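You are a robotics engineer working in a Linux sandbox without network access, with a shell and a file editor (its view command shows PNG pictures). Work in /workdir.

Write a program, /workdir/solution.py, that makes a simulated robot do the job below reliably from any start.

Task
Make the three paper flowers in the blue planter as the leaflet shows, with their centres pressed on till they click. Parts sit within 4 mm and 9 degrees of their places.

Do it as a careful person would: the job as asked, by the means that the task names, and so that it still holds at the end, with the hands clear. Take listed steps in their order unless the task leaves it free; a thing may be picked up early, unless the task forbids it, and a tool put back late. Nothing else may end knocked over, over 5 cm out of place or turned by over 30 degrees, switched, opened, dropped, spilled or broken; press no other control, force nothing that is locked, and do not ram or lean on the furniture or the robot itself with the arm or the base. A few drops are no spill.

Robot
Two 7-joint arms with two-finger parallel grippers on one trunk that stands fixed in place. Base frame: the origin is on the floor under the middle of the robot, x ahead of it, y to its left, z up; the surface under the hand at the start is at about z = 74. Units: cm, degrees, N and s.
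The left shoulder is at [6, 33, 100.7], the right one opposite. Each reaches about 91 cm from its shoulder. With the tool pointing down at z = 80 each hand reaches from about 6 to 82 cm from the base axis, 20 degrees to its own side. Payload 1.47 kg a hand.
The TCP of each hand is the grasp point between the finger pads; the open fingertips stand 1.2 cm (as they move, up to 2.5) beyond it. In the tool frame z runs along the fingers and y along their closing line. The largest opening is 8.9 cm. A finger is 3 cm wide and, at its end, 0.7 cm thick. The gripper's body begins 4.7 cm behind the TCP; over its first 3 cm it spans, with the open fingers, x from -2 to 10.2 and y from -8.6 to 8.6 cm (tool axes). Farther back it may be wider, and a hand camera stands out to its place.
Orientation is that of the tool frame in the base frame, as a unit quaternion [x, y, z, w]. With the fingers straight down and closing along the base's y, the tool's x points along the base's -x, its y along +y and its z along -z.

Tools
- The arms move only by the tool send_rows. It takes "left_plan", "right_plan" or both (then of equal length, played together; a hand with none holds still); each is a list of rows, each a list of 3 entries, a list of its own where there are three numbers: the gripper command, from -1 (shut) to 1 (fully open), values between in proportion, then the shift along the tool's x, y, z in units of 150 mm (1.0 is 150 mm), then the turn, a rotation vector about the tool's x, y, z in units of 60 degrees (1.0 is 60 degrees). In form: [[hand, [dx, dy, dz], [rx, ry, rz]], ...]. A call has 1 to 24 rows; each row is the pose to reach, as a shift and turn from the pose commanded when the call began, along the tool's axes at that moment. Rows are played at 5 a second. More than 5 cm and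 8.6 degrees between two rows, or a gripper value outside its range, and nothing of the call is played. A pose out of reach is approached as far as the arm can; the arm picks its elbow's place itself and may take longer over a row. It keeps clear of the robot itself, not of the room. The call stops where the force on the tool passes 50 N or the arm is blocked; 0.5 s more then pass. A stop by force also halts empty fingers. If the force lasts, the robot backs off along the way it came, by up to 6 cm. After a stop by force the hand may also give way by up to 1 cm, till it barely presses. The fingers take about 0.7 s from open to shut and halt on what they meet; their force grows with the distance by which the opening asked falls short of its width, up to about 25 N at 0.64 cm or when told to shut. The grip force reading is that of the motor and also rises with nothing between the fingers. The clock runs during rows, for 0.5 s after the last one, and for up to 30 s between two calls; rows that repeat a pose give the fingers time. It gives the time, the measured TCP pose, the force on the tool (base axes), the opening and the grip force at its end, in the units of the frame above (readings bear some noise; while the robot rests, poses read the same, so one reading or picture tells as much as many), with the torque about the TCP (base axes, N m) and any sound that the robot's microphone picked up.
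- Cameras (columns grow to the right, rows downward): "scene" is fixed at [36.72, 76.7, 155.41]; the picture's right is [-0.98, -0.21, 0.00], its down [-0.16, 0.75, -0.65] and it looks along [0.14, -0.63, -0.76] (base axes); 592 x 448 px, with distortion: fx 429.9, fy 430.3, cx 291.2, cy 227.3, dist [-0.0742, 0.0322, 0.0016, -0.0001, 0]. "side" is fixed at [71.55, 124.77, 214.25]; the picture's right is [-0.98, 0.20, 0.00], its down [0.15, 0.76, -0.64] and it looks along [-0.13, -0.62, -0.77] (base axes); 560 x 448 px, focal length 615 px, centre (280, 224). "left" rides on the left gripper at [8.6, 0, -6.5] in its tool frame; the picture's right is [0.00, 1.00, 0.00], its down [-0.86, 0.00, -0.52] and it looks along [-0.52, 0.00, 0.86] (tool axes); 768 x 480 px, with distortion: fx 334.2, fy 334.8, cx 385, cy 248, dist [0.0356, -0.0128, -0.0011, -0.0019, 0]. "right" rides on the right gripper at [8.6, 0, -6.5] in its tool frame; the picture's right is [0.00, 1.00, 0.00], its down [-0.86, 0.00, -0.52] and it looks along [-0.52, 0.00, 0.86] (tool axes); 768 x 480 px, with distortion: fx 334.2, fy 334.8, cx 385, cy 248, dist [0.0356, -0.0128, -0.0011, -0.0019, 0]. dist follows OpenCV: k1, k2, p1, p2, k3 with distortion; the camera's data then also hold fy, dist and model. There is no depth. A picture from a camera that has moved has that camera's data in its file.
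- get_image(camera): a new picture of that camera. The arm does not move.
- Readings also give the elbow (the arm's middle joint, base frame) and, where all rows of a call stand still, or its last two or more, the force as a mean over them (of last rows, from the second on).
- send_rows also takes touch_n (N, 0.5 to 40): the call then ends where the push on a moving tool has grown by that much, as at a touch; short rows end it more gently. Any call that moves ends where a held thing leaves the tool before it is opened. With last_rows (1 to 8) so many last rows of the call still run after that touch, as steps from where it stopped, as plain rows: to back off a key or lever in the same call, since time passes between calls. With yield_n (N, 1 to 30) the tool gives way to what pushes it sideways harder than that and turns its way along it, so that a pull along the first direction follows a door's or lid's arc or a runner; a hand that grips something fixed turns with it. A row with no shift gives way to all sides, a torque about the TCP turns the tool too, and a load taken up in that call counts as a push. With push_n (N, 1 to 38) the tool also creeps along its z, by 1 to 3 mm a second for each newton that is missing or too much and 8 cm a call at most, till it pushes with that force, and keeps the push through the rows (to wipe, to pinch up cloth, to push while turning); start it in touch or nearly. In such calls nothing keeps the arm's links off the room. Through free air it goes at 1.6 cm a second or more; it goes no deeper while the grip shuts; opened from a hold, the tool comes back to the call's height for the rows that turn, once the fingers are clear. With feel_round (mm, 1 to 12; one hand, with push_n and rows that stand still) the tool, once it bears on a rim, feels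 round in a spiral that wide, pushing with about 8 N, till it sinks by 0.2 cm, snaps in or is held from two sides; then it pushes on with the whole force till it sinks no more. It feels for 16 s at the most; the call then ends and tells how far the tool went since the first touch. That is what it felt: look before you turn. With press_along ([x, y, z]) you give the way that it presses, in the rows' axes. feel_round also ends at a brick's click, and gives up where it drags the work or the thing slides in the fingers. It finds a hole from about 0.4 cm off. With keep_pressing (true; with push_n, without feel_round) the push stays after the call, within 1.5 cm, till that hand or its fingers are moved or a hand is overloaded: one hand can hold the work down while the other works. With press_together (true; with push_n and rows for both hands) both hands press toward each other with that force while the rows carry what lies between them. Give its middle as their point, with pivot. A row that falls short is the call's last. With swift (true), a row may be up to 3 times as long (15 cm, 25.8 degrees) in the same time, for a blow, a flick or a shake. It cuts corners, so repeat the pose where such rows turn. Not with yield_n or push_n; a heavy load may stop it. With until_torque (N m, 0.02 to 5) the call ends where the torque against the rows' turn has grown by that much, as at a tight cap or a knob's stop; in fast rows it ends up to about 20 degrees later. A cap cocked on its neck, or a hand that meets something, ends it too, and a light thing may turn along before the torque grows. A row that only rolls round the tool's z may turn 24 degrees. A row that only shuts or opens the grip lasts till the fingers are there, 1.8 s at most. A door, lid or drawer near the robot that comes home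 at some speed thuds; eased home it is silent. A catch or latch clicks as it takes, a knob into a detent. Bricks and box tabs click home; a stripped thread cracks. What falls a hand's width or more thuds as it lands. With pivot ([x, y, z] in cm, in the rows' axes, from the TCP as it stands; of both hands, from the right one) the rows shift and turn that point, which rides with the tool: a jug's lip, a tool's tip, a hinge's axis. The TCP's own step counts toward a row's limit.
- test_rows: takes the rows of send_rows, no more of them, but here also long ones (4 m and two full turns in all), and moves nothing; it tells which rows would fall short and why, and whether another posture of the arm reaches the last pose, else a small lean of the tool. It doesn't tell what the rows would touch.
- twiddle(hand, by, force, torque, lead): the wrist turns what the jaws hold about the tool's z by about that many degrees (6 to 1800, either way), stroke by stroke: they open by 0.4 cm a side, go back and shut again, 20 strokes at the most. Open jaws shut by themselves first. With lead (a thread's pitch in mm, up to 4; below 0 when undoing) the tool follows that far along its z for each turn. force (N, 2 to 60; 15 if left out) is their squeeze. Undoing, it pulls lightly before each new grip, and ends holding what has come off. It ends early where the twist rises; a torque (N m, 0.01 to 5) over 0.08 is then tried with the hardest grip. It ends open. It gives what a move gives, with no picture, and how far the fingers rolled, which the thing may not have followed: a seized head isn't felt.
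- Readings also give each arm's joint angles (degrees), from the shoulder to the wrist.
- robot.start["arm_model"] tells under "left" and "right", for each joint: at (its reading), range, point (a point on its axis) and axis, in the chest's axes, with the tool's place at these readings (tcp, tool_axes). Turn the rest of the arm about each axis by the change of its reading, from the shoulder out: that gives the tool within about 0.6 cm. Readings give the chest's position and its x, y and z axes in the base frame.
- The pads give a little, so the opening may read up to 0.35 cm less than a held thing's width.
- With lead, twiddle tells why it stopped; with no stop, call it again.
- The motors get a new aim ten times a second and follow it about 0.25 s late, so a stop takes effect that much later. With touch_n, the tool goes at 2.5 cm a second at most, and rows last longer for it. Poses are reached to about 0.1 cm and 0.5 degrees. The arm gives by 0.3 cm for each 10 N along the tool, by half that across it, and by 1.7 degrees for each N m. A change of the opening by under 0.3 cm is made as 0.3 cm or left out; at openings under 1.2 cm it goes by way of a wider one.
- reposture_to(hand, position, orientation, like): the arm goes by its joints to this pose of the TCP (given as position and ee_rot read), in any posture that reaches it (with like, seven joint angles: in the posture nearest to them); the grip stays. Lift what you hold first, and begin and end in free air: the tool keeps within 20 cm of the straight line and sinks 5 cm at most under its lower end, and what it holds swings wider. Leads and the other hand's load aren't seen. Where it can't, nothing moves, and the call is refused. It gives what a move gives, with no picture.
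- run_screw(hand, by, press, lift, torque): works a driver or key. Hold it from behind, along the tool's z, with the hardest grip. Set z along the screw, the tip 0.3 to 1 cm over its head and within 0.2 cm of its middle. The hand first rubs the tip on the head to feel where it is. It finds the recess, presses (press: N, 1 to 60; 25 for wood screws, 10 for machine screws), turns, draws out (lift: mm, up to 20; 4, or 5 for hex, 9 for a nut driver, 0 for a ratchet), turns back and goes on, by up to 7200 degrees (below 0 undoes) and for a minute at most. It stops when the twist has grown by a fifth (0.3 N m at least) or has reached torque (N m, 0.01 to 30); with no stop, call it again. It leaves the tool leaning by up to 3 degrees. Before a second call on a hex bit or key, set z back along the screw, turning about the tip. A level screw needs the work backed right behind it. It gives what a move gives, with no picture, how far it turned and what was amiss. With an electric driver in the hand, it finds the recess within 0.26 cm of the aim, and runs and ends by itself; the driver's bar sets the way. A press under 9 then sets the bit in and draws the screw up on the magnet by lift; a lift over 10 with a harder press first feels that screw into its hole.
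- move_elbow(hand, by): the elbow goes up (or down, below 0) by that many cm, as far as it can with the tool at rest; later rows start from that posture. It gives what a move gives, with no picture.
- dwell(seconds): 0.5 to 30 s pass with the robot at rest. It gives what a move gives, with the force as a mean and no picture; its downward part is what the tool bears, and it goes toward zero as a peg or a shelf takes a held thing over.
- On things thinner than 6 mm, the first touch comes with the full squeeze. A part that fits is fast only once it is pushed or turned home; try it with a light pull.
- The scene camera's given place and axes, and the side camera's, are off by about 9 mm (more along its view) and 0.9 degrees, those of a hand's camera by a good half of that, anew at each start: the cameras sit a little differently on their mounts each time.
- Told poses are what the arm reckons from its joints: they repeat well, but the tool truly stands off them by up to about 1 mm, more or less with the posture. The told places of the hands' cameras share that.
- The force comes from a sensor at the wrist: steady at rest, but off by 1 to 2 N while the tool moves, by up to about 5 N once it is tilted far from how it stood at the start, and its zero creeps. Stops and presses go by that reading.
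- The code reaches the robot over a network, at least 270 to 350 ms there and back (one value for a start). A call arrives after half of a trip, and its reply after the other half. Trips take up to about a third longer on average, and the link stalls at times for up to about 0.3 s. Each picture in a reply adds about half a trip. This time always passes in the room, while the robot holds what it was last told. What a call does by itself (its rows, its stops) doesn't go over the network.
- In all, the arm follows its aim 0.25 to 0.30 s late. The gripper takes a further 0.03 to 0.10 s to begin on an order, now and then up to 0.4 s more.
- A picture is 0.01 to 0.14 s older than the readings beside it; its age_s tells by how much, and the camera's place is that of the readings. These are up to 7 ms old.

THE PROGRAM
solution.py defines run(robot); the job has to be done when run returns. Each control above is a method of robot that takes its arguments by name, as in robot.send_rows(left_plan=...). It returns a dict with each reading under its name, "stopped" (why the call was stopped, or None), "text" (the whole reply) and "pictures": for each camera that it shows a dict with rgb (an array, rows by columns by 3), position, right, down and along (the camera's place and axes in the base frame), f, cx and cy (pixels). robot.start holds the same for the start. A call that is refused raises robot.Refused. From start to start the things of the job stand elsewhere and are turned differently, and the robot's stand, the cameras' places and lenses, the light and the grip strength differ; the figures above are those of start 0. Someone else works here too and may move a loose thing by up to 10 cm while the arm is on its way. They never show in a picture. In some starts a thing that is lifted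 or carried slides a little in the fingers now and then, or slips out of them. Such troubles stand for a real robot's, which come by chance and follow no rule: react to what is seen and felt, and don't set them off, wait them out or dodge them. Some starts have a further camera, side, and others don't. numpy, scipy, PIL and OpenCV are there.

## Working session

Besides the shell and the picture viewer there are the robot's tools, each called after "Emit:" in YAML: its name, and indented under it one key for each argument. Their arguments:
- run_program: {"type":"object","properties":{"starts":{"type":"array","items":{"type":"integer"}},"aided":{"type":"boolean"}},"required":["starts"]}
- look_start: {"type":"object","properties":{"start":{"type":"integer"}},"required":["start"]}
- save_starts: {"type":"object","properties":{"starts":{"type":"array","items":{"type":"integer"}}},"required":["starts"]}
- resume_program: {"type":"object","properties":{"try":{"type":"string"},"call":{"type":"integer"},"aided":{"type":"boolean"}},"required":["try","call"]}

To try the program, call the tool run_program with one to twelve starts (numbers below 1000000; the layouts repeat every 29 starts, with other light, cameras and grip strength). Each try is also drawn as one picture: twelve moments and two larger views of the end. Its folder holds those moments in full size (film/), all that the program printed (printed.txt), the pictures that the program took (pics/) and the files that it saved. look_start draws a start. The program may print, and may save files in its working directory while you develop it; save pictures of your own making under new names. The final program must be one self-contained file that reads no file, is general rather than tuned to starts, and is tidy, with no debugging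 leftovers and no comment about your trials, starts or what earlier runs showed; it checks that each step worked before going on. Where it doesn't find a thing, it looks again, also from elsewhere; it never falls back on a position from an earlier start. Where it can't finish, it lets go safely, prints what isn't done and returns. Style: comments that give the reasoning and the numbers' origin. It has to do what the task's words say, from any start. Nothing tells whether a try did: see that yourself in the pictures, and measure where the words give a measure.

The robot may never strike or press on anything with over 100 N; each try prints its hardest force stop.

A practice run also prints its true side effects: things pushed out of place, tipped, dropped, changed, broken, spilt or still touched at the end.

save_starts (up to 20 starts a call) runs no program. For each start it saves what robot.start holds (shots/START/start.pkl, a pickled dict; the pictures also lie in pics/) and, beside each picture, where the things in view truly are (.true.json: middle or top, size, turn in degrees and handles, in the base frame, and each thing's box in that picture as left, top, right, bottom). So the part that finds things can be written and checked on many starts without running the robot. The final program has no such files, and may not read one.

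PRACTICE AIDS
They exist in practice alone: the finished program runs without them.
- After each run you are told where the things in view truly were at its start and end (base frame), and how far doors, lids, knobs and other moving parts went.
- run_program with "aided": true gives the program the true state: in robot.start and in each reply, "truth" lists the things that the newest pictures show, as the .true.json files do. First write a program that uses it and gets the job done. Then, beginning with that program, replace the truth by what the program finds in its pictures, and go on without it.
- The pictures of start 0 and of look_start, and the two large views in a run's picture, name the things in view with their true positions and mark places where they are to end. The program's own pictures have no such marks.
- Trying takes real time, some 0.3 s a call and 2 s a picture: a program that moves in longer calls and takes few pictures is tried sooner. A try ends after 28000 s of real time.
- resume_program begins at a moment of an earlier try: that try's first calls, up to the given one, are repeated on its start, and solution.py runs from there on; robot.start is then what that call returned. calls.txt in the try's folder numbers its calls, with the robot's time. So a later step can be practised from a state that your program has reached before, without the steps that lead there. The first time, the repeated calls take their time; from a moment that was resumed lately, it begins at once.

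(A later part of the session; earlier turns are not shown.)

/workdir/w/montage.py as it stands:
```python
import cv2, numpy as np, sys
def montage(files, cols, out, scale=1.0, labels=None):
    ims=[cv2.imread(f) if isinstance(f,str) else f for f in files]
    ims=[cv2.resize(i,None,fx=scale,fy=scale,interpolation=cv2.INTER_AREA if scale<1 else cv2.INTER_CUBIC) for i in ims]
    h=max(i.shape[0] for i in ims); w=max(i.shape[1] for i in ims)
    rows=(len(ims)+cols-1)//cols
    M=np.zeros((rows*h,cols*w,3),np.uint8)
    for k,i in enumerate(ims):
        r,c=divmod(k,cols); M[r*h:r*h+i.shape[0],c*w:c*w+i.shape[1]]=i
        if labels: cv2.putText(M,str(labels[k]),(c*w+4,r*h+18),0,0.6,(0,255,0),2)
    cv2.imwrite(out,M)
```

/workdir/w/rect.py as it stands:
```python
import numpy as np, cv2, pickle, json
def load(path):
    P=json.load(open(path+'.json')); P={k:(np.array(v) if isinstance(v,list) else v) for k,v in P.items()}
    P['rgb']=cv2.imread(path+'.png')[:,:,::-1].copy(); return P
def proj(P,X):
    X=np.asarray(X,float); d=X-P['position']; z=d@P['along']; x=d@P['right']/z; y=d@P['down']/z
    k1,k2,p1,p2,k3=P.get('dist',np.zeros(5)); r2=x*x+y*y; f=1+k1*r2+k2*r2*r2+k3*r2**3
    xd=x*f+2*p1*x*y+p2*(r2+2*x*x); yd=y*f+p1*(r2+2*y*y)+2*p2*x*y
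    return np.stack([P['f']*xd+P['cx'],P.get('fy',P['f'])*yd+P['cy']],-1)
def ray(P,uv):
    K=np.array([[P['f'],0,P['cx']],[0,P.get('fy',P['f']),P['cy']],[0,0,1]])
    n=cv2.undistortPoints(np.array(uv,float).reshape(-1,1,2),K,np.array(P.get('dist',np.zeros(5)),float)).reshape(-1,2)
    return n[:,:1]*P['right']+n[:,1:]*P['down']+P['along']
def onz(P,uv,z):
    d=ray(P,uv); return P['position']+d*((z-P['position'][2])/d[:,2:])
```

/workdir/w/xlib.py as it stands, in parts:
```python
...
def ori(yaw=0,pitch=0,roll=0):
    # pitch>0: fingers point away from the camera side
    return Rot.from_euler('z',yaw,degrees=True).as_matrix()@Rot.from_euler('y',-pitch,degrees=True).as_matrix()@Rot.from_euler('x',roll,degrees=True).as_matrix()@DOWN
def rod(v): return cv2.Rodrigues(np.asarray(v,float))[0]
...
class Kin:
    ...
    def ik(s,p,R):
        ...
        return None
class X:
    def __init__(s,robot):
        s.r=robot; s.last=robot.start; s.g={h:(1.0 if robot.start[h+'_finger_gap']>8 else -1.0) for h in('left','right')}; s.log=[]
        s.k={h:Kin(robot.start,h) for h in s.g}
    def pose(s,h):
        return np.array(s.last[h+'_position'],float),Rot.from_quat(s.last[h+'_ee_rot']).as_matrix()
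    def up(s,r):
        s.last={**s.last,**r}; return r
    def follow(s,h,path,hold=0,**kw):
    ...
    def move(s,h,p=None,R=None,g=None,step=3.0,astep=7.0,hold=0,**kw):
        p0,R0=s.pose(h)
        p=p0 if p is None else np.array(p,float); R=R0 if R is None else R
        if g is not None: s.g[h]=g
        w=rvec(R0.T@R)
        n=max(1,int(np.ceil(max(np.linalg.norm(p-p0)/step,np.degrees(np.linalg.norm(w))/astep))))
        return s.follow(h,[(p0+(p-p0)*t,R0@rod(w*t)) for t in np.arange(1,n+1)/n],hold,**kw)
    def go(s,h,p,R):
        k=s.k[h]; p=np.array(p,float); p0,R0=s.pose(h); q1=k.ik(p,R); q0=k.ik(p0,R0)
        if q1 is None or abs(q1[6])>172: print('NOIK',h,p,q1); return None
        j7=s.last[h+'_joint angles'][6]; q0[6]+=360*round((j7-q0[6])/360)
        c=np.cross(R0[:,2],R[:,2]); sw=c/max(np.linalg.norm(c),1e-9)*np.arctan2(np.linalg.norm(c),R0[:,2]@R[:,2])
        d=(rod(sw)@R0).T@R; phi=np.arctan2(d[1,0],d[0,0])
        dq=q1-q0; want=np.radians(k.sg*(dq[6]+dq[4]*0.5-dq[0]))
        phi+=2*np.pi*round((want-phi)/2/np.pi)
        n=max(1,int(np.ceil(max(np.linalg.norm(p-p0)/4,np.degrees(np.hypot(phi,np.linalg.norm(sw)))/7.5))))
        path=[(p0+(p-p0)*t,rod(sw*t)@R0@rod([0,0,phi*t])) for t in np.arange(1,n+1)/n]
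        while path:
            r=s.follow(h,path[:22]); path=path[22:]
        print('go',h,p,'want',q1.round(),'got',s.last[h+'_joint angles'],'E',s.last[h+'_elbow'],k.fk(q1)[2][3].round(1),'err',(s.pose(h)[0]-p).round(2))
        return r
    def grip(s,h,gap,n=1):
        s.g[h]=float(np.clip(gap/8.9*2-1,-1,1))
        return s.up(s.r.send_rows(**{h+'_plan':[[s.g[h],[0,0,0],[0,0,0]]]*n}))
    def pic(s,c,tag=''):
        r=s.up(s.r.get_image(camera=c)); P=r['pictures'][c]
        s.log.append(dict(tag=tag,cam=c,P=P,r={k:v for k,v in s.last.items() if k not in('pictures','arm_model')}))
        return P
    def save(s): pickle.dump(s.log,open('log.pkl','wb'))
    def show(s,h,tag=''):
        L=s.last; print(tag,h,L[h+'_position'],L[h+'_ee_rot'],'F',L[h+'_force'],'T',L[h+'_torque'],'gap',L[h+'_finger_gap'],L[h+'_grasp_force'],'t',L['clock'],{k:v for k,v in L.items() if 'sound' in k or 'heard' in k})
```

Emit:
run_program:
  starts: [0]

```text
start 0: the program ran to its end; ended at 53 s after 27 calls; force stops 0; side effects: none; picture: runs/007_start0/film.png
truly, at the start (base frame, cm): flower planter middle [56.9, 13.2, 76.3], turned -81.0 degrees; short stem middle [54.9, 33.5, 81.6], turned 90.0 degrees; leaf pair middle [50.1, -22.6, 75.4], turned -21.0 degrees; large petal ring middle [42.5, 37.4, 74.7], turned -169.0 degrees; small petal ring middle [62.4, -17.3, 75.4], turned -139.0 degrees; tall stem middle [76.1, 33.5, 83.6], turned 90.0 degrees; leaf pair middle [87.6, -16.7, 74.7], turned -79.0 degrees; large petal ring middle [76.1, 44.5, 75.5], turned 90.0 degrees; small petal ring middle [44.0, -10.2, 74.6], turned 27.0 degrees; short stem middle [65.5, 33.5, 81.6], turned 90.0 degrees; leaf pair middle [66.3, -33.4, 74.7],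 turned 154.0 degrees; large petal ring middle [57.7, 46.9, 75.5], turned -123.0 degrees; small petal ring middle [74.3, -12.4, 75.4], turned 33.0 degrees; flower centre middle [66.8, 7.4, 74.8], turned -154.0 degrees; flower centre middle [62.5, -6.5, 75.6], turned -31.0 degrees; flower centre middle [71.0, -5.6, 75.6], turned 36.0 degrees
truly, at the end (base frame, cm): flower planter middle [56.9, 13.2, 76.3], turned -81.0 degrees; short stem middle [54.9, 33.5, 81.6], turned 90.0 degrees; leaf pair middle [50.1, -22.6, 75.4], turned -21.0 degrees; large petal ring middle [42.5, 37.4, 74.7], turned -169.0 degrees; small petal ring middle [62.4, -17.3, 75.4], turned -139.0 degrees; tall stem middle [76.1, 33.5, 83.6], turned 90.0 degrees; leaf pair middle [87.6, -16.7, 74.7], turned -79.0 degrees; large petal ring middle [76.1, 44.5, 75.5], turned 90.0 degrees; small petal ring middle [44.0, -10.2, 74.6], turned 27.0 degrees; short stem middle [65.5, 33.5, 81.6], turned 90.0 degrees; leaf pair middle [66.3, -33.4, 74.7], turned 154.0 degrees; large petal ring middle [57.7, 46.9, 75.5], turned -123.0 degrees; small petal ring middle [74.3, -12.4, 75.4], turned 33.0 degrees; flower centre middle [66.8, 7.4, 74.8], turned -154.0 degrees; flower centre middle [62.5, -6.5, 75.6], turned -31.0 degrees; flower centre middle [71.0, -5.6, 75.6], turned 36.0 degrees
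, 24.0] E [16.02, -27.61, 128.21] [ 16.3 -28.2 128.2] err [ 0.01 -0.04  0.09]
go right [70. -5. 95.] want [  22.   26.    0.  100. -118.   12.  124.] got [71.8, 43.7, -63.1, 111.6, -38.9, -21.5, 73.5] E [17.29, -13.62, 120.2] [ 22.2 -26.5 124.8] err [-0.15  0.18  0.03]
go right [79.  -3.5 83. ] want [  23.   53.    0.   77. -147.   23.  154.] got [60.3, 82.3, -65.4, 86.7, -9.9, -30.4, 77.3] E [24.7, -9.9, 102.51] [ 30.4 -22.6 114.2] err [ 0.13 -0.18 -0.15]
go right [78.   4.5 84. ] want [  29.   57.    0.   70. -130.   24.  139.] got [64.9, 81.9, -64.5, 79.8, -6.9, -19.0, 75.8] E [22.7, -8.5, 102.6] [ 30.  -19.7 112.2] err [0.01 0.01 0.11]
go right [78.  0. 92.] want [  25.   45.    0.   78. -130.   19.  137.] got [64.2, 67.8, -63.1, 89.9, -17.9, -23.5, 73.8] E [22.41, -9.81, 109.6] [ 28.1 -22.7 117.8] err [-0.08  0.02 -0.14]
go right [83.  3. 96.] want [  24.   55.    0.   59. -103.   13.  108.] got [49.4, 63.5, -47.5, 68.1, -26.0, -8.6, 68.8] E [26.99, -14.4, 110.6] [ 30.7 -22.  113.2] err [0.03 0.04 0.13]
go right [70. -5. 98.] want [  21.   23.    0.  101. -108.   10.  114.] got [70.7, 36.9, -59.3, 112.5, -33.7, -16.8, 63.0] E [16.8, -15.91, 122.49] [ 21.2 -27.1 125.6] err [-0.05 -0.02 -0.09]
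go right [ 55. -10. 103.] want [25. 12.  0. 91.  0. 76. 25.] got [32.1, 12.2, -7.8, 91.7, 1.6, 75.9, 23.9] E [15.9, -27.61, 128.18] [ 16.3 -28.2 128.2] err [ 0.01 -0.02 -0.01]
go right [ 40. -10.  95.] want [  34.  -10.    0.  131.    0.   59. -146.] got [34.8, -10.0, -0.7, 130.6, 0.0, 59.6, -145.9] E [6.11, -33.0, 130.5] [  6.  -33.  130.5] err [0.   0.   0.01]
go left [ 38.  20. 100.] want [ 22. -25.   0. 136.  -0.  69. 112.] got [-0.5, -27.1, 19.2, 135.7, 9.1, 70.4, 103.9] E [-2.89, 31.2, 129.02] [ -1.3  35.9 129.4] err [-0.01  0.03 -0.01]
go left [40.  6. 94.] want [ 21. -12.   0. 145.  69.  50.  62.] got [14.7, -12.3, 5.9, 145.4, 69.4, 51.5, 61.8] E [4.79, 32.81, 130.4] [  5.   33.4 130.5] err [-0.09 -0.09  0.01]
go right [ 40. -10.  95.] want [ 34. -10.   0. 131.   0.  59. -56.] got [27.1, -10.2, 6.6, 130.8, 1.5, 59.3, -57.1] E [5.71, -32.51, 130.5] [  6.  -33.  130.5] err [ 0.01 -0.03 -0.01]
go left [ 40.  10. 102.] want [  7. -20.   0. 144.  67.  68.  62.] got [10.0, -20.4, -2.7, 144.2, 66.8, 67.8, 62.5] E [0.82, 34.2, 130.01] [  0.7  33.6 130. ] err [0.   0.03 0.06]
go right [ 40. -10.  95.] want [  34.  -10.    0.  131.    0.   59. -146.] got [34.0, -10.0, 0.0, 130.6, 0.2, 59.6, -146.1] E [6.11, -32.9, 130.48] [  6.  -33.  130.5] err [-0.02  0.03  0.  ]
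```

```bash
cd /workdir/w; python3 -c "
from montage import *
import pickle
L=pickle.load(open('../runs/007_start0/log.pkl','rb'))
ims=[e['P']['rgb'][:,:,::-1].copy() for e in L]
montage([cv2.resize(i[60:400,130:640],None,fx=1.5,fy=1.5,interpolation=cv2.INTER_CUBIC) for i in ims[1:4]],2,'m0.png',1.0)
montage(ims[4:],2,'m1.png',1.0)
"
```

```text
(no output)
```

View /workdir/w/m0.png

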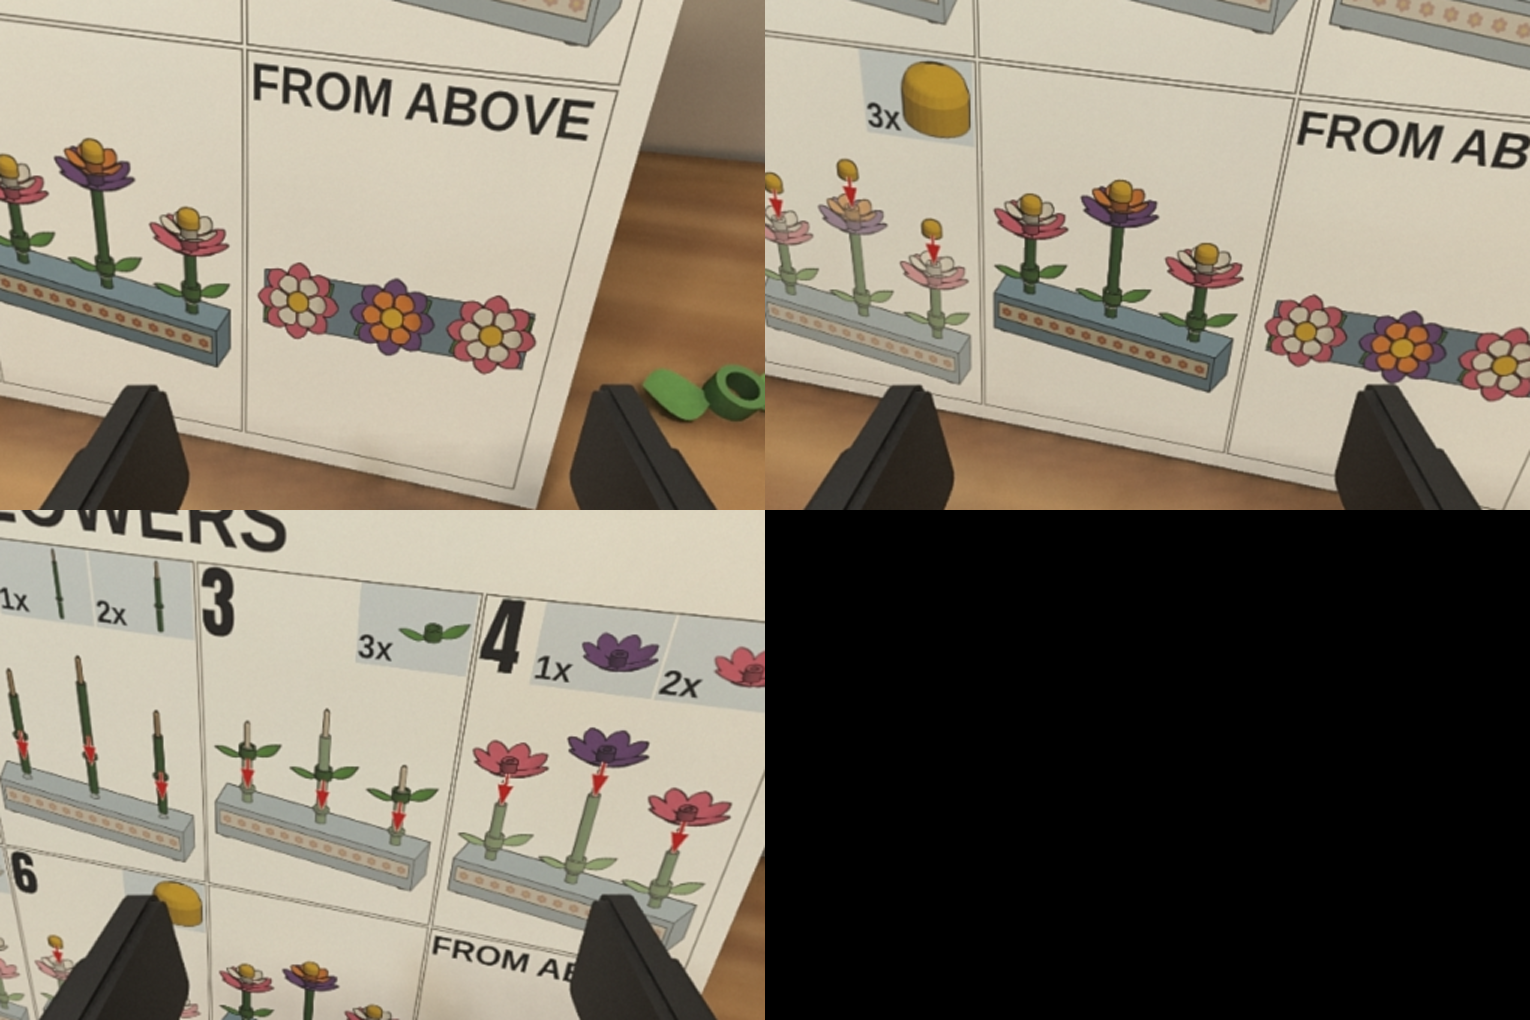

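View /workdir/w/m1.png

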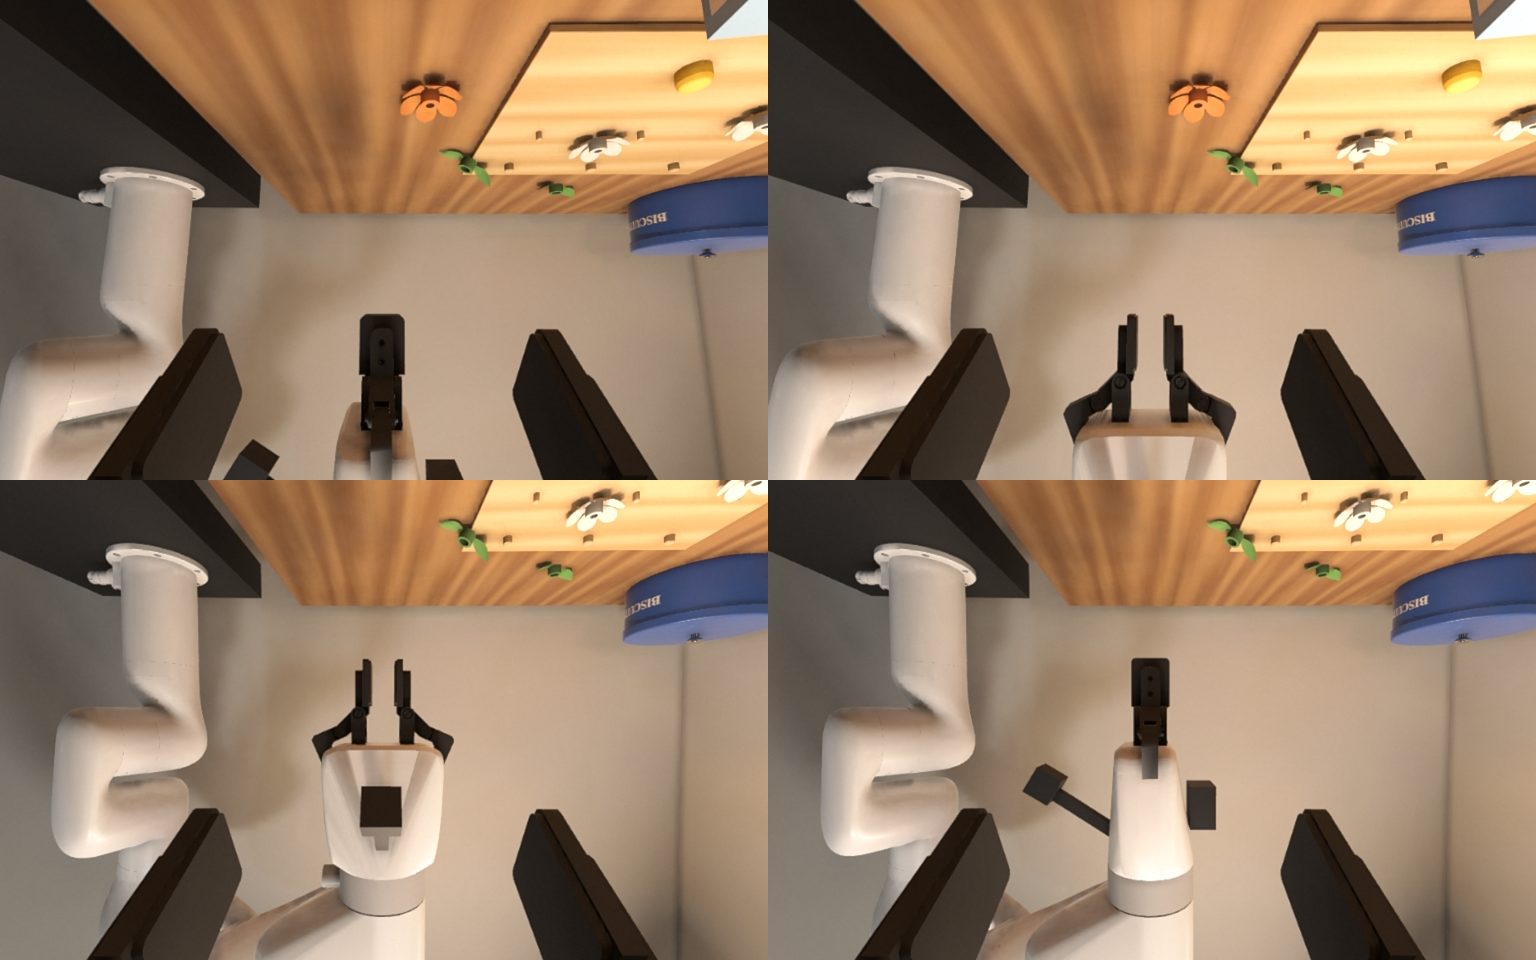

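```bash
cd /workdir/w; python3 - <<'E'
from montage import *
from rect import *
import pickle
L=pickle.load(open('../runs/007_start0/log.pkl','rb'))
# leaflet plane from the three yellow centres + frame corners
P=L[1]['P']
def c2(x,y): return (x/1.5+130,y/1.5+60)
pts=[c2(247,50),c2(617,91),c2(514,488),c2(246,431)]
d=ray(P,pts)
from scipy.optimize import least_squares
def f(t):
    X=P['position']+d*np.r_[12,t][:,None]
    return np.r_[X[1]-X[0]-(X[2]-X[3]),(X[1]-X[0])@(X[3]-X[0])/10]
t=least_squares(f,[12,12,12]).x; X=P['position']+d*np.r_[12,t][:,None]
print(X,f(t))
u=X[1]-X[0]; v=X[3]-X[0]; W,H=np.linalg.norm(u),np.linalg.norm(v); print(W,H,u/W,v/H)
S=1400/W
a,b=np.meshgrid(np.arange(1400)/S,np.arange(int(0.42*H*S),int(0.82*H*S))/S)
G=X[0]+a[...,None]*u/W+b[...,None]*v/H
uv=proj(P,G).astype(np.float32)
im=cv2.remap(P['rgb'][:,:,::-1].copy(),uv[...,0],uv[...,1],cv2.INTER_CUBIC)
im=np.clip(255*(im/255.)**0.75,0,255).astype(np.uint8)
cv2.imwrite('a.png',im)
# gripper silhouettes in its own frame
from scipy.spatial.transform import Rotation as Rot
ims=[]
for k,ax in ((7,0),(6,1)):
    e=L[k]; P=e['P']; p=np.array(e['r']['right_position']); R=Rot.from_quat(e['r']['right_ee_rot']).as_matrix()
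    a,b=np.meshgrid(np.arange(-8,12,1/30),np.arange(4,-18,-1/30))
    G=p+a[...,None]*R[:,ax]+b[...,None]*R[:,2]
    uv=proj(P,G).astype(np.float32)
    im=cv2.remap(P['rgb'][:,:,::-1].copy(),uv[...,0],uv[...,1],cv2.INTER_CUBIC)
    for i in range(-8,12,2): cv2.line(im,((i+8)*30,0),((i+8)*30,700),(0,255,0) if i==0 else (0,150,0),1)
    for i in range(4,-18,-2): cv2.line(im,(0,(4-i)*30),(700,(4-i)*30),(0,255,0) if i==0 else (0,150,0),1)
    ims.append(im)
montage(ims,2,'m1.png')
E
```

```text
[[87.14658804  0.99539338 87.48326424]
 [86.88746664 -7.44885495 87.48120465]
 [81.32429524 -7.29778633 77.90359038]
 [81.58548992  1.15340553 77.90497252]] [ 0.00207328  0.00694353 -0.00067746  0.0126433 ]
8.44822336327242 11.076752793862823 [-3.06717026e-02 -9.99529483e-01 -2.43789764e-04] [-0.5020513   0.0142652  -0.86472018]
```

View /workdir/w/a.png

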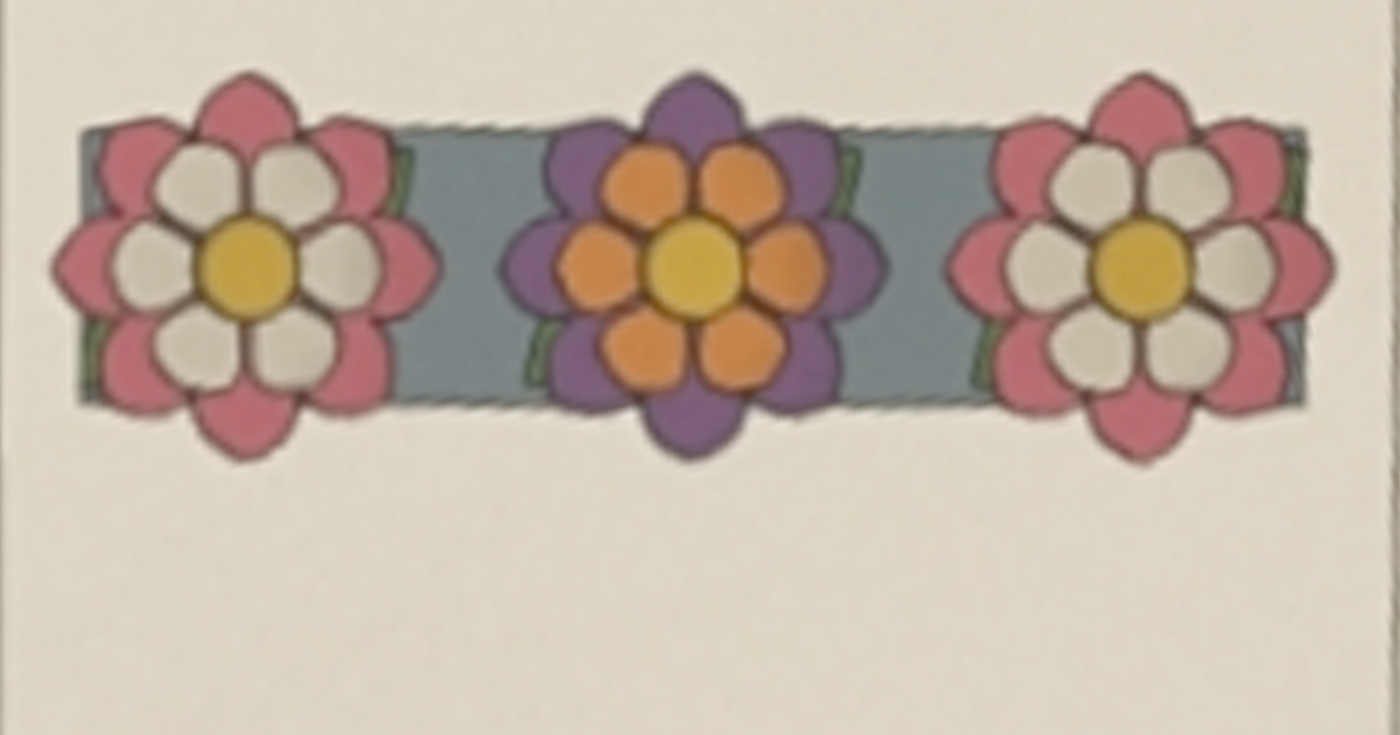

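View /workdir/w/m1.png

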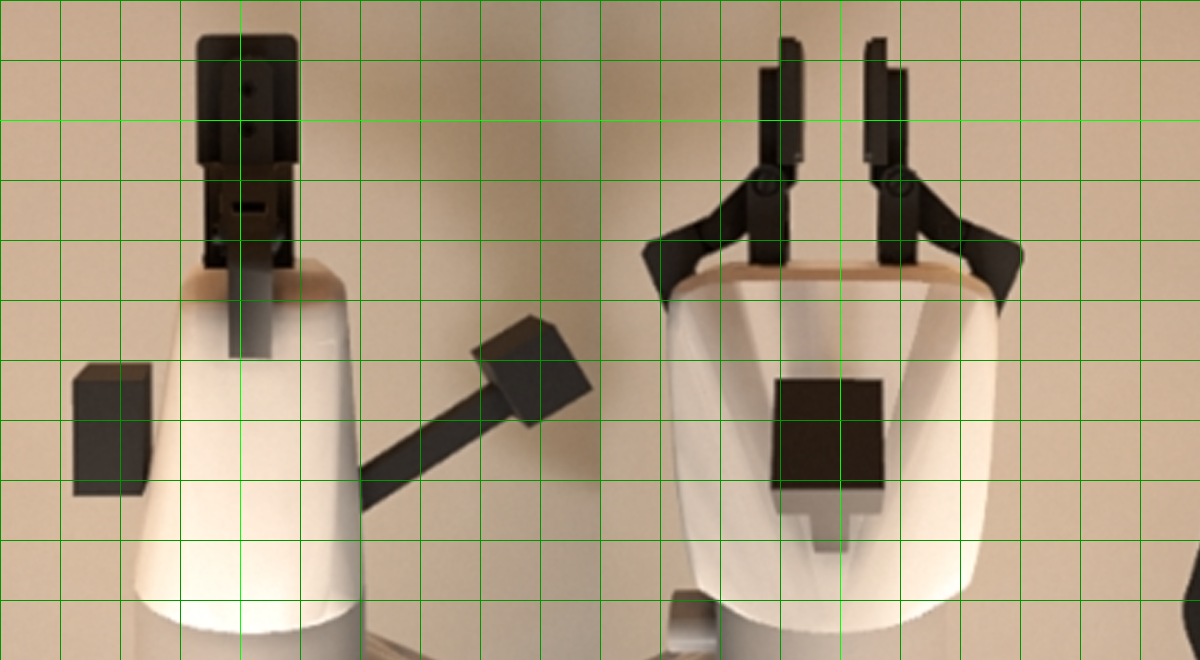

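```bash
cd /workdir/w; python3 - <<'E'
from xlib import *
L=pickle.load(open('../runs/007_start0/log.pkl','rb'))
def rel(r,P,h):
    p=np.array(r[h+'_position']); R=Rot.from_quat(r[h+'_ee_rot']).as_matrix()
    return np.r_[R.T@(P['position']-p),R.T@P['along'],R.T@P['right']]
for e in L: print(e['cam'],rel(e['r'],e['P'],e['cam']),e['P']['age_s'])
for s in range(6):
    st=pickle.load(open(f'../shots/{s}/start.pkl','rb'))
    for h in ('left','right'):
        P=st['pictures'][h]; print(s,h,rel(st,P,h),P['f'],P['cx'],P['cy'],P['dist'],P['rgb'].shape)
E
```

```text
right [ 8.762  0.103 -6.483 -0.517 -0.     0.856 -0.002  1.    -0.001] 0.053
right [ 8.884  0.027 -6.537 -0.517 -0.001  0.856 -0.     1.     0.   ] 0.049
right [ 8.84   0.014 -6.533 -0.518 -0.002  0.856  0.     1.     0.003] 0.025
right [ 8.86   0.113 -6.539 -0.516 -0.001  0.857 -0.001  1.     0.   ] 0.032
left [ 8.647  0.094 -6.544 -0.517  0.003  0.856  0.001  1.    -0.002] 0.03
left [ 8.646  0.105 -6.507 -0.516 -0.     0.856  0.     1.     0.001] 0.045
left [ 8.676  0.093 -6.477 -0.517 -0.002  0.856  0.002  1.     0.003] 0.03
left [ 8.659  0.099 -6.51  -0.517 -0.     0.856  0.001  1.     0.001] 0.035
0 left [ 8.54   0.037 -6.47  -0.516  0.     0.857 -0.     1.    -0.001] 334.2 385.0 248.0 [ 0.036 -0.013 -0.001 -0.002  0.   ] (480, 768, 3)
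0 right [ 8.593 -0.07  -6.663 -0.517  0.     0.856  0.001  1.     0.   ] 334.2 385.0 248.0 [ 0.036 -0.013 -0.001 -0.002  0.   ] (480, 768, 3)
1 left [ 8.66  -0.08  -6.47  -0.517 -0.002  0.856 -0.002  1.     0.001] 334.2 385.0 248.0 [ 0.036 -0.013 -0.001 -0.002  0.   ] (480, 768, 3)
1 right [ 8.69   0.007 -6.65  -0.517 -0.001  0.856 -0.003  1.    -0.   ] 334.2 385.0 248.0 [ 0.036 -0.013 -0.001 -0.002  0.   ] (480, 768, 3)
2 left [ 8.6   -0.046 -6.46  -0.518  0.001  0.855 -0.002  1.    -0.002] 334.2 385.0 248.0 [ 0.036 -0.013 -0.001 -0.002  0.   ] (480, 768, 3)
2 right [ 8.65  -0.03  -6.64  -0.518  0.001  0.855 -0.001  1.    -0.002] 334.2 385.0 248.0 [ 0.036 -0.013 -0.001 -0.002  0.   ] (480, 768, 3)
3 left [ 8.593 -0.063 -6.463 -0.517 -0.001  0.856  0.001  1.     0.001] 334.2 385.0 248.0 [ 0.036 -0.013 -0.001 -0.002  0.   ] (480, 768, 3)
3 right [ 8.717 -0.043 -6.687 -0.516 -0.     0.857  0.001  1.     0.001] 334.2 385.0 248.0 [ 0.036 -0.013 -0.001 -0.002  0.   ] (480, 768, 3)
4 left [ 8.69  -0.103 -6.45  -0.518 -0.001  0.856 -0.     1.     0.001] 334.2 385.0 248.0 [ 0.036 -0.013 -0.001 -0.002  0.   ] (480, 768, 3)
4 right [ 8.71   0.027 -6.74  -0.518 -0.001  0.856 -0.     1.     0.   ] 334.2 385.0 248.0 [ 0.036 -0.013 -0.001 -0.002  0.   ] (480, 768, 3)
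5 left [ 8.65  -0.12  -6.46  -0.518 -0.     0.856 -0.002  1.    -0.001] 334.2 385.0 248.0 [ 0.036 -0.013 -0.001 -0.002  0.   ] (480, 768, 3)
5 right [ 8.71   0.003 -6.67  -0.518 -0.     0.856 -0.001  1.    -0.   ] 334.2 385.0 248.0 [ 0.036 -0.013 -0.001 -0.002  0.   ] (480, 768, 3)
```

```bash
cd /workdir/w; sed -i "s/^        print('go',h,p,'want'/        if s.verbose: print('go',h,p,'want'/; s/^class X:/class X:\n    verbose=False/" xlib.py; cat >> xlib.py <<'E'
CAM=np.array([8.6,0,-6.5]); ALONG=np.array([-0.517,0,0.856])
def look_pose(target,R,d):
    return np.array(target,float)-R@(CAM+ALONG*d)
E
cat > e3.py <<'E'
def run(robot):
    x=X(robot)
    C=[54,4,78.7]
    x.go('left',[35,45,105],ori(60))
    for yaw,pit,d in [(0,0,24),(0,-30,22),(-50,-10,22),(-90,-30,24),(-90,10,26),(-140,0,24),(-180,-30,26),(-180,-15,20),(-230,-25,24),(-270,-30,24),(-270,-10,26)]:
        R=ori(yaw,pit); 
        if x.go('right',look_pose(C,R,d),R): x.pic('right','cal')
    x.go('right',[45,-10,100],ori(0))
    for g in (8.9,5,2.5,1.5,0):
        x.grip('right',g,2); x.pic('right','fing'); x.show('right')
    # table touches
    for p in ([35,-10],[50,-10],[68,0]):
        x.go('right',p+[79],ori(0)); x.move('right',p+[75.5],step=0.3,touch_n=3); x.show('right','touch')
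        x.move('right',p+[86])
    x.go('right',[35,-30,100],ori(-30))
    for yaw,pit,d in [(0,0,24),(0,-30,22),(50,-10,22),(90,-30,24),(90,10,26),(140,0,24),(180,-30,26),(180,-15,20),(230,-25,24),(270,-30,24),(270,-10,26)]:
        R=ori(yaw,pit); 
        if x.go('left',look_pose(C,R,d),R): x.pic('left','cal')
    x.go('left',[40,10,100],ori(0))
    for g in (8.9,2.5,0):
        x.grip('left',g,2); x.pic('left','fing'); x.show('left')
    for p in ([35,10],[45,0],[66,8]):
        x.go('left',p+[86],ori(0)); x.move('left',p+[79]); x.move('left',p+[75.5],step=0.3,touch_n=3); x.show('left','touch')
        x.move('left',p+[86])
    x.save()
E
cat xlib.py e3.py > ../solution.py
```

```text
(no output)
```

Emit:
run_program:
  starts: [3]

```text
start 3: the program ran to its end; ended at 143 s after 81 calls; force stops 0; side effects: pressed on wallx- with the arm or base; picture: runs/008_start3/film.png
truly, at the start (base frame, cm): flower planter middle [53.5, 4.5, 76.3], turned -90.0 degrees; short stem middle [49.9, 23.5, 81.6], turned 90.0 degrees; leaf pair middle [44.4, -35.0, 75.0], turned 40.0 degrees; large petal ring middle [45.8, 32.5, 75.5], turned 123.0 degrees; small petal ring middle [56.3, -20.0, 75.4], turned -40.0 degrees; tall stem middle [71.1, 23.5, 83.6], turned 90.0 degrees; leaf pair middle [51.5, -44.2, 74.7], turned -24.0 degrees; large petal ring middle [71.1, 34.5, 75.5], turned 90.0 degrees; small petal ring middle [45.8, -26.7, 75.4], turned -13.0 degrees; short stem middle [60.5, 23.5, 81.6], turned 90.0 degrees; leaf pair middle [56.3, -35.6, 75.5], turned 179.0 degrees; large petal ring middle [60.5, 34.5, 75.5], turned 90.0 degrees; small petal ring middle [68.1, -24.8, 75.5], turned 147.0 degrees; flower centre middle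 [61.0, -9.4, 74.8], turned -20.0 degrees; flower centre middle [60.5, -1.1, 74.8], turned 42.0 degrees; flower centre middle [69.9, 7.6, 74.8], turned -130.0 degrees
truly, at the end (base frame, cm): flower planter middle [53.5, 4.5, 76.3], turned -90.0 degrees; short stem middle [49.9, 23.5, 81.6], turned 90.0 degrees; leaf pair middle [44.4, -35.0, 75.0], turned 40.0 degrees; large petal ring middle [45.8, 32.5, 75.5], turned 123.0 degrees; small petal ring middle [56.3, -20.0, 75.4], turned -40.0 degrees; tall stem middle [71.1, 23.5, 83.6], turned 90.0 degrees; leaf pair middle [51.5, -44.2, 74.7], turned -24.0 degrees; large petal ring middle [71.1, 34.5, 75.5], turned 90.0 degrees; small petal ring middle [45.8, -26.7, 75.4], turned -13.0 degrees; short stem middle [60.5, 23.5, 81.6], turned 90.0 degrees; leaf pair middle [56.3, -35.6, 75.5], turned 179.0 degrees; large petal ring middle [60.5, 34.5, 75.5], turned 90.0 degrees; small petal ring middle [68.1, -24.8, 75.5], turned 147.0 degrees; flower centre middle [61.0, -9.4, 74.8], turned -20.0 degrees; flower centre middle [60.5, -1.1, 74.8], turned 42.0 degrees; flower centre middle [69.9, 7.6, 74.8], turned -130.0 degrees
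] F [0.2, 0.1, 0.0] T [-0.01, 0.04, 0.0] gap 5.0 0.2 t 40.5 {}
 right [45.03, -10.06, 100.05] [0.002, 1.0, -0.001, 0.0] F [0.3, 0.1, 0.1] T [-0.02, 0.04, 0.0] gap 2.49 0.1 t 42.7 {}
 right [45.03, -10.07, 100.05] [0.002, 1.0, -0.001, 0.0] F [0.2, 0.0, 0.0] T [0.0, 0.04, -0.01] gap 1.48 0.1 t 44.8 {}
 right [45.03, -10.07, 100.05] [0.002, 1.0, -0.001, 0.0] F [0.3, -0.1, 0.0] T [0.02, 0.05, 0.0] gap 0.0 22.8 t 47.0 {}
STOP stopped in row 11 (right hand): the force on the tool changed by as much as was asked; the commanded pose now lies on the row's line, as far along as the tool got
touch right [35.01, -9.99, 76.46] [-0.003, 1.0, 0.001, -0.001] F [-0.4, -0.2, 1.2] T [0.01, -0.02, 0.01] gap 0.0 22.3 t 52.8 {}
STOP stopped in row 11 (right hand): the force on the tool changed by as much as was asked; the commanded pose now lies on the row's line, as far along as the tool got
touch right [50.02, -9.98, 76.48] [0.002, 1.0, -0.003, -0.002] F [-0.4, -0.5, 0.5] T [0.04, -0.04, 0.01] gap 0.0 22.3 t 59.8 {}
touch right [66.71, -0.93, 79.07] [0.001, 1.0, 0.001, 0.002] F [0.2, -0.3, 0.1] T [0.05, 0.04, 0.0] gap 0.0 22.9 t 67.0 {}
STOP stopped in row 12 (right hand): the arm was blocked; the commanded pose is now the measured one
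NOIK left [57.764  4.    90.767] None
 left [39.99, 10.06, 99.97] [0.002, 1.0, -0.002, 0.002] F [0.2, -0.1, 0.0] T [0.01, 0.02, 0.0] gap 8.87 0.1 t 112.6 {}
 left [40.05, 10.0, 99.97] [0.001, 1.0, -0.003, 0.002] F [0.1, 0.1, 0.0] T [-0.02, 0.01, 0.0] gap 2.49 0.0 t 114.8 {}
 left [40.05, 10.04, 99.97] [0.001, 1.0, -0.003, 0.002] F [0.0, 0.2, 0.1] T [-0.04, -0.01, 0.0] gap 0.0 22.5 t 117.0 {}
STOP stopped in row 11 (left hand): the force on the tool changed by as much as was asked; the commanded pose now lies on the row's line, as far along as the tool got
touch left [35.0, 10.04, 76.42] [0.001, 1.0, 0.001, -0.002] F [0.4, 0.8, 1.1] T [-0.03, -0.01, 0.01] gap 0.0 23.1 t 124.0 {}
STOP stopped in row 11 (left hand): the force on the tool changed by as much as was asked; the commanded pose now lies on the row's line, as far along as the tool got
touch left [44.96, 0.02, 76.41] [-0.004, 1.0, 0.0, 0.001] F [0.1, 0.2, 0.6] T [-0.04, -0.01, 0.0] gap 0.0 22.5 t 132.4 {}
STOP stopped in row 11 (left hand): the force on the tool changed by as much as was asked; the commanded pose now lies on the row's line, as far along as the tool got
touch left [66.0, 7.98, 76.38] [0.001, 1.0, 0.0, -0.001] F [0.1, 0.0, 0.7] T [-0.02, -0.01, 0.0] gap 0.0 22.8 t 141.0 {}
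```

```bash
cd /workdir/w; head -8 ../runs/008_start3/printed.txt | cut -c1-200; python3 - <<'E'
from xlib import *
from montage import montage
L=pickle.load(open('../runs/008_start3/log.pkl','rb'))
for e in L[10:18]: print(e['cam'],e['tag'],e['r']['right_position'],e['r']['right_joint angles'],e['r']['right_elbow'])
st=pickle.load(open('../shots/3/start.pkl','rb')); k=Kin(st,'right')
for p in ([68,0,79],[66.71,-0.93,79.07]): print(k.ik(np.array(p),ori(0)))
montage([e['P']['rgb'][:,:,::-1].copy() for e in L[:12]],4,'m0.png',0.5)
E
```

```text
NOIK right [57.764  4.    90.767] None
NOIK right [54.     7.724 92.766] None
 right [45.03, -10.07, 100.05] [0.002, 1.0, -0.001, 0.0] F [0.1, -0.1, 0.0] T [0.02, 0.01, 0.0] gap 8.87 0.1 t 38.2 {}
 right [45.03, -10.06, 100.05] [0.002, 1.0, -0.001, 0.0] F [0.2, 0.1, 0.0] T [-0.01, 0.04, 0.0] gap 5.0 0.2 t 40.5 {}
 right [45.03, -10.06, 100.05] [0.002, 1.0, -0.001, 0.0] F [0.3, 0.1, 0.1] T [-0.02, 0.04, 0.0] gap 2.49 0.1 t 42.7 {}
 right [45.03, -10.07, 100.05] [0.002, 1.0, -0.001, 0.0] F [0.2, 0.0, 0.0] T [0.0, 0.04, -0.01] gap 1.48 0.1 t 44.8 {}
 right [45.03, -10.07, 100.05] [0.002, 1.0, -0.001, 0.0] F [0.3, -0.1, 0.0] T [0.02, 0.05, 0.0] gap 0.0 22.8 t 47.0 {}
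STOP stopped in row 11 (right hand): the force on the tool changed by as much as was asked; the commanded pose now lies on the row's line, as far along as the tool got
right fing [45.03, -10.06, 100.05] [110.1, -17.3, -72.4, 115.7, -17.5, 70.7, -135.3] [13.18, -38.0, 129.1]
right fing [45.03, -10.06, 100.05] [110.1, -17.3, -72.4, 115.7, -17.5, 70.7, -135.3] [13.18, -38.0, 129.1]
right fing [45.03, -10.07, 100.05] [110.1, -17.3, -72.4, 115.7, -17.5, 70.7, -135.3] [13.18, -38.0, 129.1]
right fing [45.03, -10.07, 100.05] [110.1, -17.3, -72.4, 115.7, -17.5, 70.7, -135.3] [13.18, -38.0, 129.1]
left cal [40.84, -22.87, 95.61] [110.4, -79.9, -60.2, 132.7, -61.9, 103.5, -88.5] [20.11, -58.01, 108.4]
left cal [40.84, -22.87, 95.61] [110.4, -79.9, -60.2, 132.7, -61.9, 103.4, -88.5] [20.2, -58.01, 108.4]
left cal [40.84, -22.86, 95.6] [110.4, -79.9, -60.2, 132.7, -61.9, 103.4, -88.5] [20.2, -58.01, 108.4]
left cal [40.84, -22.87, 95.61] [110.3, -79.9, -60.2, 132.7, -61.9, 103.4, -88.5] [20.09, -57.99, 108.41]
[  28.012   60.849    0.      52.943   -0.001   66.208 -151.962]
[  27.833   55.64     0.      62.247   -0.001   62.118 -152.141]
```

View /workdir/w/m0.png

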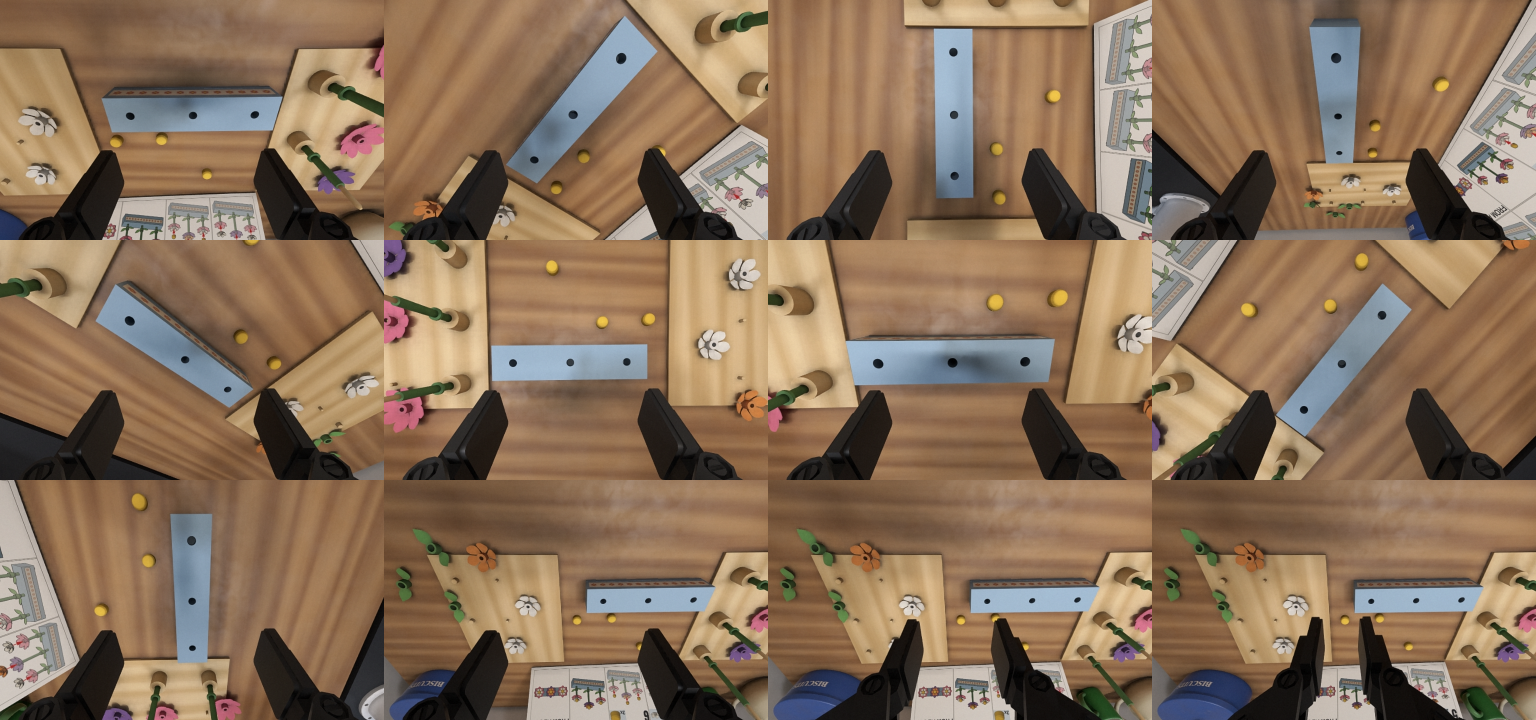

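```bash
cd /workdir/w; cat > cal1.py <<'E'
from xlib import *
from rect import *
from scipy.optimize import least_squares
import sys
L=pickle.load(open('../runs/008_start3/log.pkl','rb'))
def hole(P,X):
    uv=proj(P,X); g=P['rgb'][...,2].astype(float)
    u,v=uv.round().astype(int)
    if not(30<u<738 and 30<v<450): return None
    w=g[v-28:v+29,u-28:u+29]; bg=np.median(w); m=(w<0.6*bg).astype(np.uint8)
    n,lab,st,c=cv2.connectedComponentsWithStats(m)
    best=[i for i in range(1,n) if 60<st[i,4]<900 and st[i,0]>0 and st[i,1]>0 and st[i,0]+st[i,2]<57 and st[i,1]+st[i,3]<57]
    if not best: return None
    i=min(best,key=lambda i:np.hypot(*(c[i]-28)))
    mm=cv2.dilate((lab==i).astype(np.uint8),np.ones((5,5)))>0
    ring=cv2.dilate(mm.astype(np.uint8),np.ones((3,3)))>0; bg=np.median(w[ring&~mm])
    a=np.clip((0.85*bg-w)/(0.4*bg),0,1)*mm; yy,xx=np.mgrid[:57,:57]
    return np.array([(a*xx).sum()/a.sum()+u-28,(a*yy).sum()/a.sum()+v-28]),a.sum()
H0=np.array([[53.5,4.5+d,78.7] for d in(-8.8,0,8.8)])
RC=np.array([[0,1,0],[-0.8562,0,-0.5166],[-0.5166,0,0.8562]]).T
for h in('right','left'):
    E=[e for e in L if e['cam']==h and e['tag']=='cal']+[e for e in L if e['cam']==h and e['tag']=='fing'][:1]
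    obs=[(e,i,hole(e['P'],H0[i])) for e in E for i in range(3)]; obs=[o for o in obs if o[2] is not None]
    for mode in('cam','tool','toolpos'):
        def cam(e,t):
            P=dict(e['P']); Rc=np.array([P['right'],P['down'],P['along']]).T; pc=P['position']
            if mode!='cam':
                R=Rot.from_quat(e['r'][h+'_ee_rot']).as_matrix()
                if mode=='toolpos': R=Rc@RC.T
                Rc=R@RC; pc=np.array(e['r'][h+'_position'])+R@CAM
            P['position']=pc+Rc@RC.T@t[:3]; Rc=Rc@rod(t[3:6]); P['right'],P['down'],P['along']=Rc.T; return P
        def f(t):
            H=t[6:9]+np.outer([-1,0,1],[np.sin(t[9]),np.cos(t[9]),0])*t[10]
            return np.concatenate([proj(cam(e,t),H[i])-o[0] for e,i,o in obs])
        r=least_squares(f,np.r_[np.zeros(6),H0[1],0,8.8])
        cov=np.linalg.inv(r.jac.T@r.jac)*np.mean(r.fun**2)
        print(h,mode,len(obs),'rms',np.sqrt(np.mean(r.fun**2)).round(2),r.x[:3],np.degrees(r.x[3:6]),r.x[6:],'\n   sd',np.sqrt(np.diag(cov)))
    dia=[2*np.sqrt(o[1]/np.pi/abs((lambda d:d[2]/np.linalg.norm(d))(H0[i]-e['P']['position']))*((H0[i]-e['P']['position'])@e['P']['along'])**3/np.linalg.norm(H0[i]-e['P']['position']))/334.5 for e,i,o in obs]
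    print('dia',np.median(dia))
E
python3 cal1.py
```

```text
right cam 30 rms 0.16 [-0.599  0.065 -0.308] [-0.275  0.956  0.584] [53.452  4.424 78.815 -0.003  8.788] 
   sd [0.022 0.017 0.031 0.001 0.001 0.001 0.003 0.003 0.011 0.001 0.011]
right tool 30 rms 0.64 [-0.411  0.022 -0.385] [-0.562  1.101  0.391] [53.5    4.497 78.841 -0.004  8.793] 
   sd [0.085 0.065 0.121 0.003 0.003 0.003 0.01  0.01  0.043 0.003 0.044]
right toolpos 30 rms 0.4 [-0.408  0.083 -0.401] [-0.471  0.94   0.561] [53.501  4.479 78.782 -0.003  8.816] 
   sd [0.054 0.041 0.076 0.002 0.002 0.002 0.006 0.007 0.027 0.002 0.028]
dia 1.2105276482836291
left cam 33 rms 0.24 [-0.179  0.154 -0.177] [-0.571  0.14  -0.224] [53.452  4.44  78.656 -0.007  8.817] 
   sd [0.034 0.024 0.065 0.001 0.001 0.002 0.004 0.003 0.015 0.002 0.024]
left tool 33 rms 0.44 [-0.2    0.076 -0.259] [-0.368  0.32  -0.388] [53.423  4.541 78.668 -0.01   8.833] 
   sd [0.062 0.044 0.117 0.002 0.002 0.004 0.007 0.006 0.028 0.004 0.043]
left toolpos 33 rms 0.4 [-0.122  0.075 -0.325] [-0.409  0.329 -0.263] [53.432  4.524 78.632 -0.008  8.88 ] 
   sd [0.056 0.04  0.107 0.002 0.002 0.003 0.006 0.006 0.025 0.003 0.039]
dia 1.1927872253911005
```

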